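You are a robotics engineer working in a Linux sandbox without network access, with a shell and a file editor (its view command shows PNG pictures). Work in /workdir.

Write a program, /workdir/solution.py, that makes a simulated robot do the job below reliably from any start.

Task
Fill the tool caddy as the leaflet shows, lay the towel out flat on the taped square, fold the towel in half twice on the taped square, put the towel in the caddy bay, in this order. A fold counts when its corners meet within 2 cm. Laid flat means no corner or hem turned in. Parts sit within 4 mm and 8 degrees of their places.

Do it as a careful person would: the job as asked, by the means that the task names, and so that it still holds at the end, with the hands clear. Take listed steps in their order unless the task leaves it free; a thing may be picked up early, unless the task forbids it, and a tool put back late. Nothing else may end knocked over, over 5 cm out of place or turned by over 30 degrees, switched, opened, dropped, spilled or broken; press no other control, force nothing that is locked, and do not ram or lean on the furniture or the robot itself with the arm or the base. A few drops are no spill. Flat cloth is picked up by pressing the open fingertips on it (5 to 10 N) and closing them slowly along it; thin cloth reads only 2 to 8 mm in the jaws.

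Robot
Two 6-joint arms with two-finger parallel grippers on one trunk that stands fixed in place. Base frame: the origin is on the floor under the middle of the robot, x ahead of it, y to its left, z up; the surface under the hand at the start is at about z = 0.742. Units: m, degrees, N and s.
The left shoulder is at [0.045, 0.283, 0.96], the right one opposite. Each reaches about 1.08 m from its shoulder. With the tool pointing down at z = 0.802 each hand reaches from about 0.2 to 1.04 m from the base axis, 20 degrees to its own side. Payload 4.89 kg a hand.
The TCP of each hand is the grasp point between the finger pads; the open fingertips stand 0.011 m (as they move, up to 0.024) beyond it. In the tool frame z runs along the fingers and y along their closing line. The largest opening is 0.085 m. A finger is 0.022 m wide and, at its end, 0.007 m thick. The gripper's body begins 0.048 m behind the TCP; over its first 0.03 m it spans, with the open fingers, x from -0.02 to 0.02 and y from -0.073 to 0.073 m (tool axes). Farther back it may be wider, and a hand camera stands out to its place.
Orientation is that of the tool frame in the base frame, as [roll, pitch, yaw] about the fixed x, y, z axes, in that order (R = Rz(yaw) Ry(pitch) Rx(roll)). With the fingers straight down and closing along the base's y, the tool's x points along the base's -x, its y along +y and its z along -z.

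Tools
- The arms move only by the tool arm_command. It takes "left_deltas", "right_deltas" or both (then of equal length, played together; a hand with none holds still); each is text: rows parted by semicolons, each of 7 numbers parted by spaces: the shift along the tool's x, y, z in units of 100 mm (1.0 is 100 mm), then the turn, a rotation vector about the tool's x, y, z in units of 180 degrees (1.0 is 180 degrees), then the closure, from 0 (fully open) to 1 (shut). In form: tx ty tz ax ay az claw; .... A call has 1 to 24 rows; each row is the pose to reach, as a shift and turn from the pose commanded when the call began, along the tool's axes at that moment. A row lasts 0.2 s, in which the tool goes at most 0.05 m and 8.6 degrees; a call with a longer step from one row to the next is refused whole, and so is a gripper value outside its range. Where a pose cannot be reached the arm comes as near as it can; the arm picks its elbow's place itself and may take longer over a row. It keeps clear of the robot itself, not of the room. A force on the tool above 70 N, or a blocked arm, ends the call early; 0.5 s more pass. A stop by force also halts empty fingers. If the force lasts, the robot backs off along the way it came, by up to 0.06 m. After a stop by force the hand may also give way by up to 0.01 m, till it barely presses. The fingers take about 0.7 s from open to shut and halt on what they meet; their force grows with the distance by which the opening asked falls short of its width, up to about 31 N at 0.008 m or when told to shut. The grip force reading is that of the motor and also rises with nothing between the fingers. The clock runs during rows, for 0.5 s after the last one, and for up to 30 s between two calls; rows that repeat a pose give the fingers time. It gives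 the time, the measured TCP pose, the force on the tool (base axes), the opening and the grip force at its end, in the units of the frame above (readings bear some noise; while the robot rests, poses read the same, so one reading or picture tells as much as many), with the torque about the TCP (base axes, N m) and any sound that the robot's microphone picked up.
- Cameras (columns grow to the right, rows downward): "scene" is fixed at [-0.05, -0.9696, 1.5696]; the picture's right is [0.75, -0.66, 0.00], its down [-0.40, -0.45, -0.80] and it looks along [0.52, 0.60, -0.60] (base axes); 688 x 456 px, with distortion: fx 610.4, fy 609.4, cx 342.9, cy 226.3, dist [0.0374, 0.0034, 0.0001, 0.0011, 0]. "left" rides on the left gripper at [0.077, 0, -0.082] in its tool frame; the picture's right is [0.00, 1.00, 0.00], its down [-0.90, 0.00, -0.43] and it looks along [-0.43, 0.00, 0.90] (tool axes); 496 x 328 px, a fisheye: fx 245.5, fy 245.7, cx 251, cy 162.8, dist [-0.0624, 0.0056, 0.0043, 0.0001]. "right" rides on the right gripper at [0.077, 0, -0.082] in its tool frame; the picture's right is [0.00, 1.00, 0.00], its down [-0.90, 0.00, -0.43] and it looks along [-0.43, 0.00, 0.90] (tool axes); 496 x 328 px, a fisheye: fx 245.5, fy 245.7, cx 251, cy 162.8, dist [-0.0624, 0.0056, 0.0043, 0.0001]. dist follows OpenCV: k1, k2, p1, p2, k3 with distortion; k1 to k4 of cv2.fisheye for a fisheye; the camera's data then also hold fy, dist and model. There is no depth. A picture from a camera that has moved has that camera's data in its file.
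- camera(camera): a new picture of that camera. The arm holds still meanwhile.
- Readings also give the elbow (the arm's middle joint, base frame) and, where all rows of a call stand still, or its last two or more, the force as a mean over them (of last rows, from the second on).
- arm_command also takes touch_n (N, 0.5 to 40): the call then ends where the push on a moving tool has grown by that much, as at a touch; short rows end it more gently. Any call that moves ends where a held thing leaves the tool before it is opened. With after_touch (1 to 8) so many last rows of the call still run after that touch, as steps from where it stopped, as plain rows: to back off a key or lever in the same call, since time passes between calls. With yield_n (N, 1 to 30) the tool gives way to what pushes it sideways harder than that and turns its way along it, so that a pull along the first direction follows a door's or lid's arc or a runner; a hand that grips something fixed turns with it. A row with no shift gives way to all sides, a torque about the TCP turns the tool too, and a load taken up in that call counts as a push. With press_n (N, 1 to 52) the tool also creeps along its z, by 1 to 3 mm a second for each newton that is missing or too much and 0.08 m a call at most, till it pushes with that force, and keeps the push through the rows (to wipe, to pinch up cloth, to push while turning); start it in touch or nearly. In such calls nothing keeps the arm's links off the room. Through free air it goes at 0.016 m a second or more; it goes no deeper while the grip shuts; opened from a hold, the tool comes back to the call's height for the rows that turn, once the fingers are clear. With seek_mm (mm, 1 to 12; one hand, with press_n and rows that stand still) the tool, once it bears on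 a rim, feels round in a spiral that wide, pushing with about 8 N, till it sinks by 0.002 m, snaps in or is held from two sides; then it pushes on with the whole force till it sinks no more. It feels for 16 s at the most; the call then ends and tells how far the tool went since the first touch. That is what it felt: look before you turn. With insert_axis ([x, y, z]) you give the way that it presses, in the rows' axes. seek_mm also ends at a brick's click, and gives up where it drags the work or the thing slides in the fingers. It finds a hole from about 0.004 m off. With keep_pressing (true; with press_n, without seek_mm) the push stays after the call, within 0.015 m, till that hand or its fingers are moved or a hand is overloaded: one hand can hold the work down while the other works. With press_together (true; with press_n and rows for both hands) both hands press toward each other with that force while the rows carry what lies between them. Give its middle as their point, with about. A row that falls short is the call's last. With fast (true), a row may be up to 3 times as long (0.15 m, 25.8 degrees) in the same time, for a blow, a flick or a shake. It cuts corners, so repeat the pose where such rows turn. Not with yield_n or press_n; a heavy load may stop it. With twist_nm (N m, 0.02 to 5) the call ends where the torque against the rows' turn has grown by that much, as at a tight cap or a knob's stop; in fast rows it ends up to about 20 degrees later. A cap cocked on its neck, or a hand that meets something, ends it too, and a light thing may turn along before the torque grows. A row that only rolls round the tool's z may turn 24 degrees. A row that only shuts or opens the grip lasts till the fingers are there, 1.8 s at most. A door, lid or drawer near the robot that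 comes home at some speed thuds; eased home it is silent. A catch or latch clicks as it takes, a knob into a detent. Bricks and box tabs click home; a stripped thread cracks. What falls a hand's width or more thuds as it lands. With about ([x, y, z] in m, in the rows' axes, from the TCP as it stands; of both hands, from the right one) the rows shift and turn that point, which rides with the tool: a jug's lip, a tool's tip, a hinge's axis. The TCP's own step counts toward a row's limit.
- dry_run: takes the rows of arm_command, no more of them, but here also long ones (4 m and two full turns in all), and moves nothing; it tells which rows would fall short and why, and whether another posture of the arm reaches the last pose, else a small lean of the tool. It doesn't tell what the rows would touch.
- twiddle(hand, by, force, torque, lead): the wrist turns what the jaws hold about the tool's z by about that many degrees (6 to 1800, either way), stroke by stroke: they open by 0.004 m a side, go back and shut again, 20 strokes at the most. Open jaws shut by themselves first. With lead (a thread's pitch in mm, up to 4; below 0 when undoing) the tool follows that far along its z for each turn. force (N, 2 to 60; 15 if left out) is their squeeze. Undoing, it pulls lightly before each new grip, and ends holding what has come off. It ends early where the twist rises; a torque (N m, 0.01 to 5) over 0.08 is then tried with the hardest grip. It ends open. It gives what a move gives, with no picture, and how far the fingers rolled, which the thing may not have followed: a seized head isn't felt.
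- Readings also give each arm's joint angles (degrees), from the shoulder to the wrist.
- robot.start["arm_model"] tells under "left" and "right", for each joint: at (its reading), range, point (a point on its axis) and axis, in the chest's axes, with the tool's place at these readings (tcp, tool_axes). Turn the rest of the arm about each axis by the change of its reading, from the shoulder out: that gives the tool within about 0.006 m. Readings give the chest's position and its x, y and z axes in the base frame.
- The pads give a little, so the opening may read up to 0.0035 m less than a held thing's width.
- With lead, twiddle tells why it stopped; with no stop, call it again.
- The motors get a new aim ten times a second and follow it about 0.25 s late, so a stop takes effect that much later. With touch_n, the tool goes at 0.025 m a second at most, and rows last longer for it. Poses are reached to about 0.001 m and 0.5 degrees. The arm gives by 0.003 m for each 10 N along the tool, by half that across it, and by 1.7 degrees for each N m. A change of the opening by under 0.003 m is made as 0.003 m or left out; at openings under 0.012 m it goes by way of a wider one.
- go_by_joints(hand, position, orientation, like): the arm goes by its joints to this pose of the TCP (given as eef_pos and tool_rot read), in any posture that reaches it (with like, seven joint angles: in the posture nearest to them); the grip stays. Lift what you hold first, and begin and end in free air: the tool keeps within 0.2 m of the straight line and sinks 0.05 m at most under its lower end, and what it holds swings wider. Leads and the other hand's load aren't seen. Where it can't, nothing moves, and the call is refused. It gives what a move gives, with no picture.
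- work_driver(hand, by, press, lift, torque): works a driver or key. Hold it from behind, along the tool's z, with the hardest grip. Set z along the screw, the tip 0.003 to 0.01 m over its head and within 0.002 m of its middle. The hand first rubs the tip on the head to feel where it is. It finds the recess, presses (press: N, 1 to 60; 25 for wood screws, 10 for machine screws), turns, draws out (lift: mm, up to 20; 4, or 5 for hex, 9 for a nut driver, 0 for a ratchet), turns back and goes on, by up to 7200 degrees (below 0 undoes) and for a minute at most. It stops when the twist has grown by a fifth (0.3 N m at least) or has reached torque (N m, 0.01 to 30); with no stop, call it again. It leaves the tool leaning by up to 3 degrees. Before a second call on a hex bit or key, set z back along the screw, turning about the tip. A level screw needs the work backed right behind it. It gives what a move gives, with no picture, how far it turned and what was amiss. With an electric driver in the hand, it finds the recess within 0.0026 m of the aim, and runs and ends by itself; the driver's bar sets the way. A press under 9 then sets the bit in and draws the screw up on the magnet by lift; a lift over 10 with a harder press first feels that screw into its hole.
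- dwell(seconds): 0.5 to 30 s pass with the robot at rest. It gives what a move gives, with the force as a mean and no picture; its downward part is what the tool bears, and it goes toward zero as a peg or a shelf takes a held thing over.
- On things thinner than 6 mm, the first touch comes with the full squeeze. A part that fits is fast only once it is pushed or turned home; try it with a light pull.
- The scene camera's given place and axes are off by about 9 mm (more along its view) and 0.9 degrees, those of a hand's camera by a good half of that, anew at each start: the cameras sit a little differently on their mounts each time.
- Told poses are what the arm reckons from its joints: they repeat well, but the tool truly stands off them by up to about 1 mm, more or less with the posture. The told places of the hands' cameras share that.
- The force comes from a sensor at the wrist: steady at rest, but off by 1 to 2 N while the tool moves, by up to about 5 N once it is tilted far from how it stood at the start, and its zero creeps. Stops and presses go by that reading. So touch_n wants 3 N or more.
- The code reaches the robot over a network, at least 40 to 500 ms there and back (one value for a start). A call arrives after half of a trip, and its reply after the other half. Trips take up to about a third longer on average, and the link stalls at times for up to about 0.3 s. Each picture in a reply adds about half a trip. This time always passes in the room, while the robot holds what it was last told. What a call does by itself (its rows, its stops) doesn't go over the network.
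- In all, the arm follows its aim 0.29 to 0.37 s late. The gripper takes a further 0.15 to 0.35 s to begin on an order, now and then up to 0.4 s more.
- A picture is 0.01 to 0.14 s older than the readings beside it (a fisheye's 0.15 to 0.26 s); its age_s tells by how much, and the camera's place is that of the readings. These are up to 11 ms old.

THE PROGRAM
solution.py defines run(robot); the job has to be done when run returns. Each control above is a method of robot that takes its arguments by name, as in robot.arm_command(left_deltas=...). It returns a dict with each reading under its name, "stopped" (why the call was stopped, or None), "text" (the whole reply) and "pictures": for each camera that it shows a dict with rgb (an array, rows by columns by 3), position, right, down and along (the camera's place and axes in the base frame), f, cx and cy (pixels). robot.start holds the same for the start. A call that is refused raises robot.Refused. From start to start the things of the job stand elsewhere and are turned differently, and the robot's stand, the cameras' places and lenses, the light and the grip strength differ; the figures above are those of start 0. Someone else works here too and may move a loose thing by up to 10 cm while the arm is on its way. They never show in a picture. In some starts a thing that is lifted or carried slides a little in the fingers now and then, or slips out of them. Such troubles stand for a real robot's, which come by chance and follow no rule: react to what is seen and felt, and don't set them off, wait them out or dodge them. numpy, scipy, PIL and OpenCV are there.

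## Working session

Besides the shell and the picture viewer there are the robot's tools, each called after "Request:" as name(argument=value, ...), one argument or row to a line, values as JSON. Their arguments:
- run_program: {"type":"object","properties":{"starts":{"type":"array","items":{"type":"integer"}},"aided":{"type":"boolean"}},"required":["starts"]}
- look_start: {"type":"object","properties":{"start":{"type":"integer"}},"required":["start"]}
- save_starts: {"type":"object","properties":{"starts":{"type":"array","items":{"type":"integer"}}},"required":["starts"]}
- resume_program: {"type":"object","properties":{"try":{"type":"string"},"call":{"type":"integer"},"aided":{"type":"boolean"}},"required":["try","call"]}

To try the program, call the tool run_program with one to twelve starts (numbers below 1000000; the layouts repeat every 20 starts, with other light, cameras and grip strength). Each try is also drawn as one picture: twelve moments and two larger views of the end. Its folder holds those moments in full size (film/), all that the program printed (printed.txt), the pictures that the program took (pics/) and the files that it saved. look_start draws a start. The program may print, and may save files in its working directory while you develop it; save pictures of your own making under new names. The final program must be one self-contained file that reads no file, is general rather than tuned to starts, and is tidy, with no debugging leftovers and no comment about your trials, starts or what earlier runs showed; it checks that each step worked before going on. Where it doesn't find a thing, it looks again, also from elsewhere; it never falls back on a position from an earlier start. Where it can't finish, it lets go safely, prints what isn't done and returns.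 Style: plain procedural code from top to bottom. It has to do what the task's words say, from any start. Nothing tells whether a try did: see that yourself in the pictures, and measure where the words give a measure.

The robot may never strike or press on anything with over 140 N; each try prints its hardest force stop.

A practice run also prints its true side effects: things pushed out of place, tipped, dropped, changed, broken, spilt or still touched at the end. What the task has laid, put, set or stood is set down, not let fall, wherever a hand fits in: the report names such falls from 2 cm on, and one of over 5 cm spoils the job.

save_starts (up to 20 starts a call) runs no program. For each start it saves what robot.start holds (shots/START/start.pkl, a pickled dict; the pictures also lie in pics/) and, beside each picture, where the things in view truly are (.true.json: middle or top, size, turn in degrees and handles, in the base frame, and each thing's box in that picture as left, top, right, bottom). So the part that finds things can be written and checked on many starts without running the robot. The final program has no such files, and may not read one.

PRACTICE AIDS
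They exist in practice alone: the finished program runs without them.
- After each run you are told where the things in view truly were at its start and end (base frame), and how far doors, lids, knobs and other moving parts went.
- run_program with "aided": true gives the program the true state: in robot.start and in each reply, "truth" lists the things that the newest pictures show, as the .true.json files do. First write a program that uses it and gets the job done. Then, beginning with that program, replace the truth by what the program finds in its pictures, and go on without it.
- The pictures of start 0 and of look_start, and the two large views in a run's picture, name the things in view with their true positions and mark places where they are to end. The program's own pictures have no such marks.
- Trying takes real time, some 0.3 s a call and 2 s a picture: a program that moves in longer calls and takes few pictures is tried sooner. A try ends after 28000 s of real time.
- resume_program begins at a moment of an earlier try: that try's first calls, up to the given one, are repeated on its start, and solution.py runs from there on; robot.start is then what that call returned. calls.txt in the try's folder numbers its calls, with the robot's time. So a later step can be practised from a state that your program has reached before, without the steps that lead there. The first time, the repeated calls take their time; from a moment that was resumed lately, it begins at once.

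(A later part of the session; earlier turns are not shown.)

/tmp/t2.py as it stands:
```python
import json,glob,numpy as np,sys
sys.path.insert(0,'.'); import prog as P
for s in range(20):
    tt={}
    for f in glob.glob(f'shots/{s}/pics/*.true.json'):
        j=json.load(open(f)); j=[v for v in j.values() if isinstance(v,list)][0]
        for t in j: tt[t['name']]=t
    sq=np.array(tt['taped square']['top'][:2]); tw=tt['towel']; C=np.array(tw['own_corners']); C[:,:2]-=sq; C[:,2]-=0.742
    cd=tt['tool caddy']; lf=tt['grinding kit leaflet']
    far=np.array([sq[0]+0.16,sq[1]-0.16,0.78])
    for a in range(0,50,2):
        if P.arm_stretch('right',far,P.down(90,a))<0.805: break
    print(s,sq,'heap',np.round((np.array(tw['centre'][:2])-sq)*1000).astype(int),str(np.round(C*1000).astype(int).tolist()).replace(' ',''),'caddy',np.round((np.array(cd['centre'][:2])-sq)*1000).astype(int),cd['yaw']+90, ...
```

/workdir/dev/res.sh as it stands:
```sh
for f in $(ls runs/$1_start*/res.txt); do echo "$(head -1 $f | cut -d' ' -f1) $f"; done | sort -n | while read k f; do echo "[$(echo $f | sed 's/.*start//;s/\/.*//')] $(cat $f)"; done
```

```bash
cd /workdir; bash dev/res.sh 049 | cut -c1-150
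```

```text
[402] 0
lay False z[1,26,2,3] open 0.95 top 26 hem32 hem32 g[33,33]
lay True z[1,12,2,2] open 0.99 top 12 hem32 g[35,29]
flat z[1,11,2,2] open 0.99 top 11 patted
  ONCE  [8,21,5] [-2,9,2] top 12 len [164,178] g[20,40]
FAILED Spoiled('the towel slipped from the fingers')
[411] 1
lay True z[1,1,1,3] open 0.98 top 10 hem32 hem32 g[25,25]
flat z[1,1,1,3] open 0.98 top 10 patted
  ONCE  [-2,5,0] [-1,6,2] top 8 len [181,178] g[20,28]
  TWICE [5,2,1] [13,-4,7] [7,-1,12] S13/14 g[36,56]
  BAY   [22,-28,5] [28,-42,10] [21,-48,14] S51/52 centre [-9,4] t330 g[36] left1.00 z1
[442] 2
lay False z[2,6,12,1] open 0.94 top 20 hem32 hem32 g[27,21]
lay True z[2,2,1,1] open 1.00 top 11 hem01 g[24,24]
flat z[1,1,1,1] open 1.00 top 8 patted
  ONCE  [-4,3,1] [1,6,2] top 8 len [183,179] g[27,27]
  TWICE [3,4,2] [9,0,10] [8,3,15] S9/16 g[48,33]
  BAY   [4,3,6] [14,0,9] [10,0,10] S13/14 centre [0,9] t362 g[63] left0.22 z77
[420] 3
lay False z[1,1,1,1] open 0.85 top 37 hem32 hem03 g[24,36]
lay False z[1,1,2,1] open 0.98 top 11 hem03 hem12 g[24,28]
lay False z[4,1,1,2] open 0.97 top 11 hem03 g[24,24]
lay True z[3,1,4,3] open 1.00 top 8 hem10 g[16,20]
flat z[3,1,2,2] open 1.00 top 7 patted
order [2, 3, 0, 1]
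  ONCE  [-3,2,2] [11,14,1] top 16 len [181,170] g[24,28]
  TWICE [4,1,4] [2,0,16] [-24,3,13] S28/29 g[40,32]
  BAY   [12,11,5] [7,-1,16] [-12,-5,15] S28/30 centre [1,-4] t453 g[48] left0.17 z70
[423] 4
lay False z[1,1,5,2] open 0.94 top 19 hem32 hem32 g[23,27]
lay True z[1,2,4,3] open 0.97 top 12 hem32 g[30,30]
flat z[1,1,3,3] open 0.97 top 12 patted
  ONCE  [-6,17,3] [-6,8,2] top 24 len [152,180] g[30,30]
  TWICE [22,1,2] [22,-17,5] [26,-16,13] S30/32 g[27,34]
  BAY   [21,11,6] [26,-13,5] [25,-21,11] S32/33 centre [4,-11] t341 g[91] left0.08 z55
[422] 5
lay False z[2,14,6,10] open 0.93 top 17 hem32 hem32 g[27,36]
lay False z[1,23,7,20] open 0.97 top 23 hem32 g[27,27]
lay False z[1,26,10,23] open 0.89 top 26 hem32 g[24,27]
lay False z[2,23,8,17] open 0.93 top 23 hem01 g[27,120]
lay False z[1,27,11,8] open 0.91 top 27 hem32 g[27,27]
lay False z[1,27,2,4] open 0.91 top 27 hem32 g[27,33]
FAILED Unfinished('the towel could not be laid flat')
[462] 6
lay False z[1,22,5,3] open 0.94 top 22 hem32 hem32 g[31,20]
lay True z[1,14,5,1] open 0.97 top 14 hem32 g[23,27]
flat z[1,9,4,1] open 0.98 top 10 patted
  ONCE  [-17,12,6] [1,21,1] top 15 len [180,177] g[23,27]
  TWICE [11,17,4] [-1,-2,10] [2,5,15] S22/22 g[43,35]
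  BAY   [7,24,5] [-6,-9,7] [-3,-8,12] S36/36 centre [0,3] t363 g[74] left0.00 z60
[407] 7
lay False z[3,1,4,1] open 0.96 top 16 hem32 hem32 g[27,23]
lay False z[1,2,2,1] open 0.97 top 18 hem01 g[27,27]
lay False z[1,3,2,1] open 0.97 top 18 hem01 g[39,35]
lay False z[1,1,5,1] open 0.93 top 16 hem32 g[31,27]
lay False z[1,3,1,1] open 0.92 top 16 hem01 g[27,109]
lay False z[1,1,5,1] open 0.94 top 13 hem32 g[39,27]
FAILED Unfinished('the towel could not be laid flat')
[406] 8
lay False z[1,1,1,2] open 0.94 top 27 hem32 hem32 g[23,20]
lay False z[1,14,1,1] open 0.95 top 14 hem01 g[29,23]
lay False z[1,1,1,1] open 0.88 top 16 hem32 g[23,29]
lay False z[1,1,1,1] open 0.86 top 16 hem01 g[23,23]
lay False z[1,1,1,1] open 0.87 top 17 hem32 g[32,40]
lay False z[1,1,1,1] open 0.86 top 16 hem01 g[36,40]
FAILED Unfinished('the towel could not be laid flat')
[426] 9
lay False z[3,1,3,2] open 0.94 top 29 hem32 hem32 g[29,23]
lay True z[2,1,3,2] open 0.97 top 12 hem32 g[31,29]
flat z[2,1,3,2] open 0.97 top 12 patted
  ONCE  [-1,0,2] [3,15,2] top 13 len [181,176] g[29,29]
  TWICE [6,7,2] [0,1,16] [-13,2,15] S19/23 g[44,31]
  BAY   [14,4,5] [8,-3,13] [3,-1,14] S14/15 centre [-2,0] t381 g[60] left0.02 z62
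[427] 10
lay False z[4,1,4,2] open 0.97 top 18 hem32 hem32 g[29,23]
lay False z[3,1,1,1] open 0.94 top 14 hem01 g[29,29]
lay False z[1,1,1,1] open 0.89 top 16 hem32 g[29,32]
lay False z[1,1,1,1] open 0.86 top 16 hem01 g[32,43]
lay False z[1,1,1,1] open 0.86 top 19 hem32 g[43,32]
lay False z[1,1,1,1] open 0.86 top 16 hem01 g[32,41]
FAILED Unfinished('the towel could not be laid flat')
[447] 11
lay False z[1,1,4,1] open 0.97 top 16 hem32 hem32 g[28,28]
lay True z[1,1,1,1] open 0.98 top 15 hem01 g[32,24]
flat z[1,1,1,1] open 0.98 top 8 patted
  ONCE  [-1,1,2] [-4,6,1] top 12 len [183,181] g[24,64]
  TWICE [2,1,2] [5,8,11] [-2,2,14] S8/13 g[84,64]
  BAY   [6,-3,6] [5,-6,8] [1,-13,12] S13/14 centre [4,-4] t389 g[60] left0.00 z71
```

```bash
cd /workdir; wc -l prog.py; ls dev | head -80; cat dev/job4.py
```

```text
1181 prog.py
__pycache__
ba.py
both.sh
cal.py
ed.py
exp008.py
exp011.py
exp014.py
fu.py
grips.py
hem.py
jaws.py
job2.py
job3.py
job4.py
lib0.py
mont.py
moves.py
o1.py
o10.py
o11.py
o12.py
o13.py
o14.py
o15.py
o16.py
o17.py
o18.py
o19.py
o2.py
o20.py
o21.py
o3.py
o4.py
o5.py
o6.py
o7.py
o8.py
o9.py
off.py
raw.py
res.sh
show.py
show2.py
sides.py
starts.json
sum1.py
t2.py
tw.py
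vis0.py
wrap.py
import sys; sys.path.insert(0,'/workdir/dev')
from fu import *
NOTE=[]
def notes(): v=list(NOTE); NOTE.clear(); return v
def stack(tag,way,*more):
    K=corners(); xy=int(1000*max(np.linalg.norm((a-b)[:2]) for a in K for b in K))
    res('  %-5s'%tag,*[mm(inframe(K[i]-level(K[1],TABLE),way)) for i in (2,3,0)],'S%d/%d'%(xy,spreadof()),*more,*notes())
def once(tag,*more):
    K=corners(); way=bearing(K[1]-K[0])-90; D['way']=way+90
    res('  %-5s'%tag,mm(inframe(K[2]-K[1],way)),mm(inframe(K[3]-K[0],way)),'top',int(1000*(truth('towel')['top_z']-TABLE)),*more,*notes())
def spies(pre=True):
    op=P.pinch
    def spyp(bot,G,b,*a): op(bot,G,b,*a); NOTE.append('g'+mm(np.array([gap(bot,h) for h in G])*10))
    P.pinch=spyp
    lf=P.lies_flat
    def spyl(bot,o):
        v=lf(bot,o)
        if truth('towel')['lies_open']>0.45: res('lay',v,state().split(' ',4)[4],*notes())
        return v
    P.lies_flat=spyl
    pt=P.pat
    def spyt(bot,G,*a):
        who=sys._getframe(1).f_code.co_name
        if pre and who!='fold_first':
            peek(bot,'prepat'); stack('pre',D['way'] if who=='fold_second' else nearest(bot.caddy[2],0,90))
        pt(bot,G,*a)
    P.pat=spyt
def parts(bot):
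    out=[]
    c=tcaddy()
    for p in PARTS:
        t=next(v for k,v in D['truth'].items() if p.name in k)
        out.append(mm(relative(c,np.array(t['centre']))[:2]-[0,p.hole]))
    res('parts',*out,'t%d'%bot.reading['clock'])
def prepare(bot,fill=True):
    hop(bot,'left',np.array([0.45,0.45,1.05]),down(0))
    if fill: fill_caddy(bot); parts(bot)
    else: calibrate_right(bot)
    hop(bot,'right',np.array([0.40,-0.40,1.05]),down(45)); calibrate_left(bot)
def first(bot,o):
    P.fold_first(bot,o); o=seen(bot,'once',folding_spot(bot),0.35); K=corners(); q=fit_sides(o,30); u=heading(bearing(K[1]-K[0])-90)
    once('ONCE','len',mm([(K[1]-q[2])@u,(K[0]-q[3])@u]))
    return o if max(np.linalg.norm(K[1]-K[2]),np.linalg.norm(K[0]-K[3]))<0.03 else None
def second(bot,o):
    P.fold_second(bot,o); o=seen(bot,'twice',folding_spot(bot)+0.07*heading(30),0.3); stack('TWICE',D['way'])
    return o if spreadof()<45 else None
def third(bot,o):
    P.stow(bot,o); park_right(bot); bay=placed(bot.caddy,[BAY_MIDDLE,0,TABLE]); D['tag']='bay'; look_from(bot,'left',bay+0.3*Z,0,-12,OPEN)
    stack('BAY',nearest(bot.caddy[2],0,90),'centre',mm(relative(bot.caddy,np.array(truth('towel')['centre']))[:2]-[BAY_MIDDLE,0]),'t%d'%bot.reading['clock'])
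def whole(bot,*steps,fill=True):
    spies(); prepare(bot,fill); o=P.lay_flat(bot)
    for step in steps or (first,second,third):
        if o is not None: o=step(bot,o)
def lay_spies():
    fh=P.find_hem
    def spyh(*a):
        h=fh(*a); K=corners(); NOTE.append('hem'+''.join(str(np.linalg.norm(K-c.tip,axis=1).argmin()) for c in h.ends.values())); return h
    P.find_hem=spyh
import t2 as _t2
def corners(): return _t2.corners()[D.get('order',[0,1,2,3])]
def flat(bot,fill=False,pre=False):
    lay_spies(); spies(pre); prepare(bot,fill); o=P.lay_flat(bot)
    K=corners(); q=fit_sides(o); D['order']=[int(np.linalg.norm(K-c,axis=1).argmin()) for c in q[[0,3,2,1]]]
    if D['order']!=[0,1,2,3]: res('order',D['order'])
    return o
def more_spies():
    ll=P.layer_left_behind
    def spyl(bot,g):
        D['tag']='lifted'; v=ll(bot,g); NOTE.append('left%.2f z%d'%(v,1000*(corners()[1][2]-TABLE))); return v
    P.layer_left_behind=spyl
    pc=P.pat_corners
    def spyc(bot,o):
        pc(bot,o); NOTE.append('patted')
    P.pat_corners=spyc
def flat(bot,fill=False,pre=False):
    lay_spies(); spies(pre); more_spies(); prepare(bot,fill); o=P.lay_flat(bot); res('flat',state().split(' ',4)[4],*notes())
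    K=corners(); q=fit_sides(o); D['order']=[int(np.linalg.norm(K-c,axis=1).argmin()) for c in q[[0,3,2,1]]]
    if D['order']!=[0,1,2,3]: res('order',D['order'])
    return o
```

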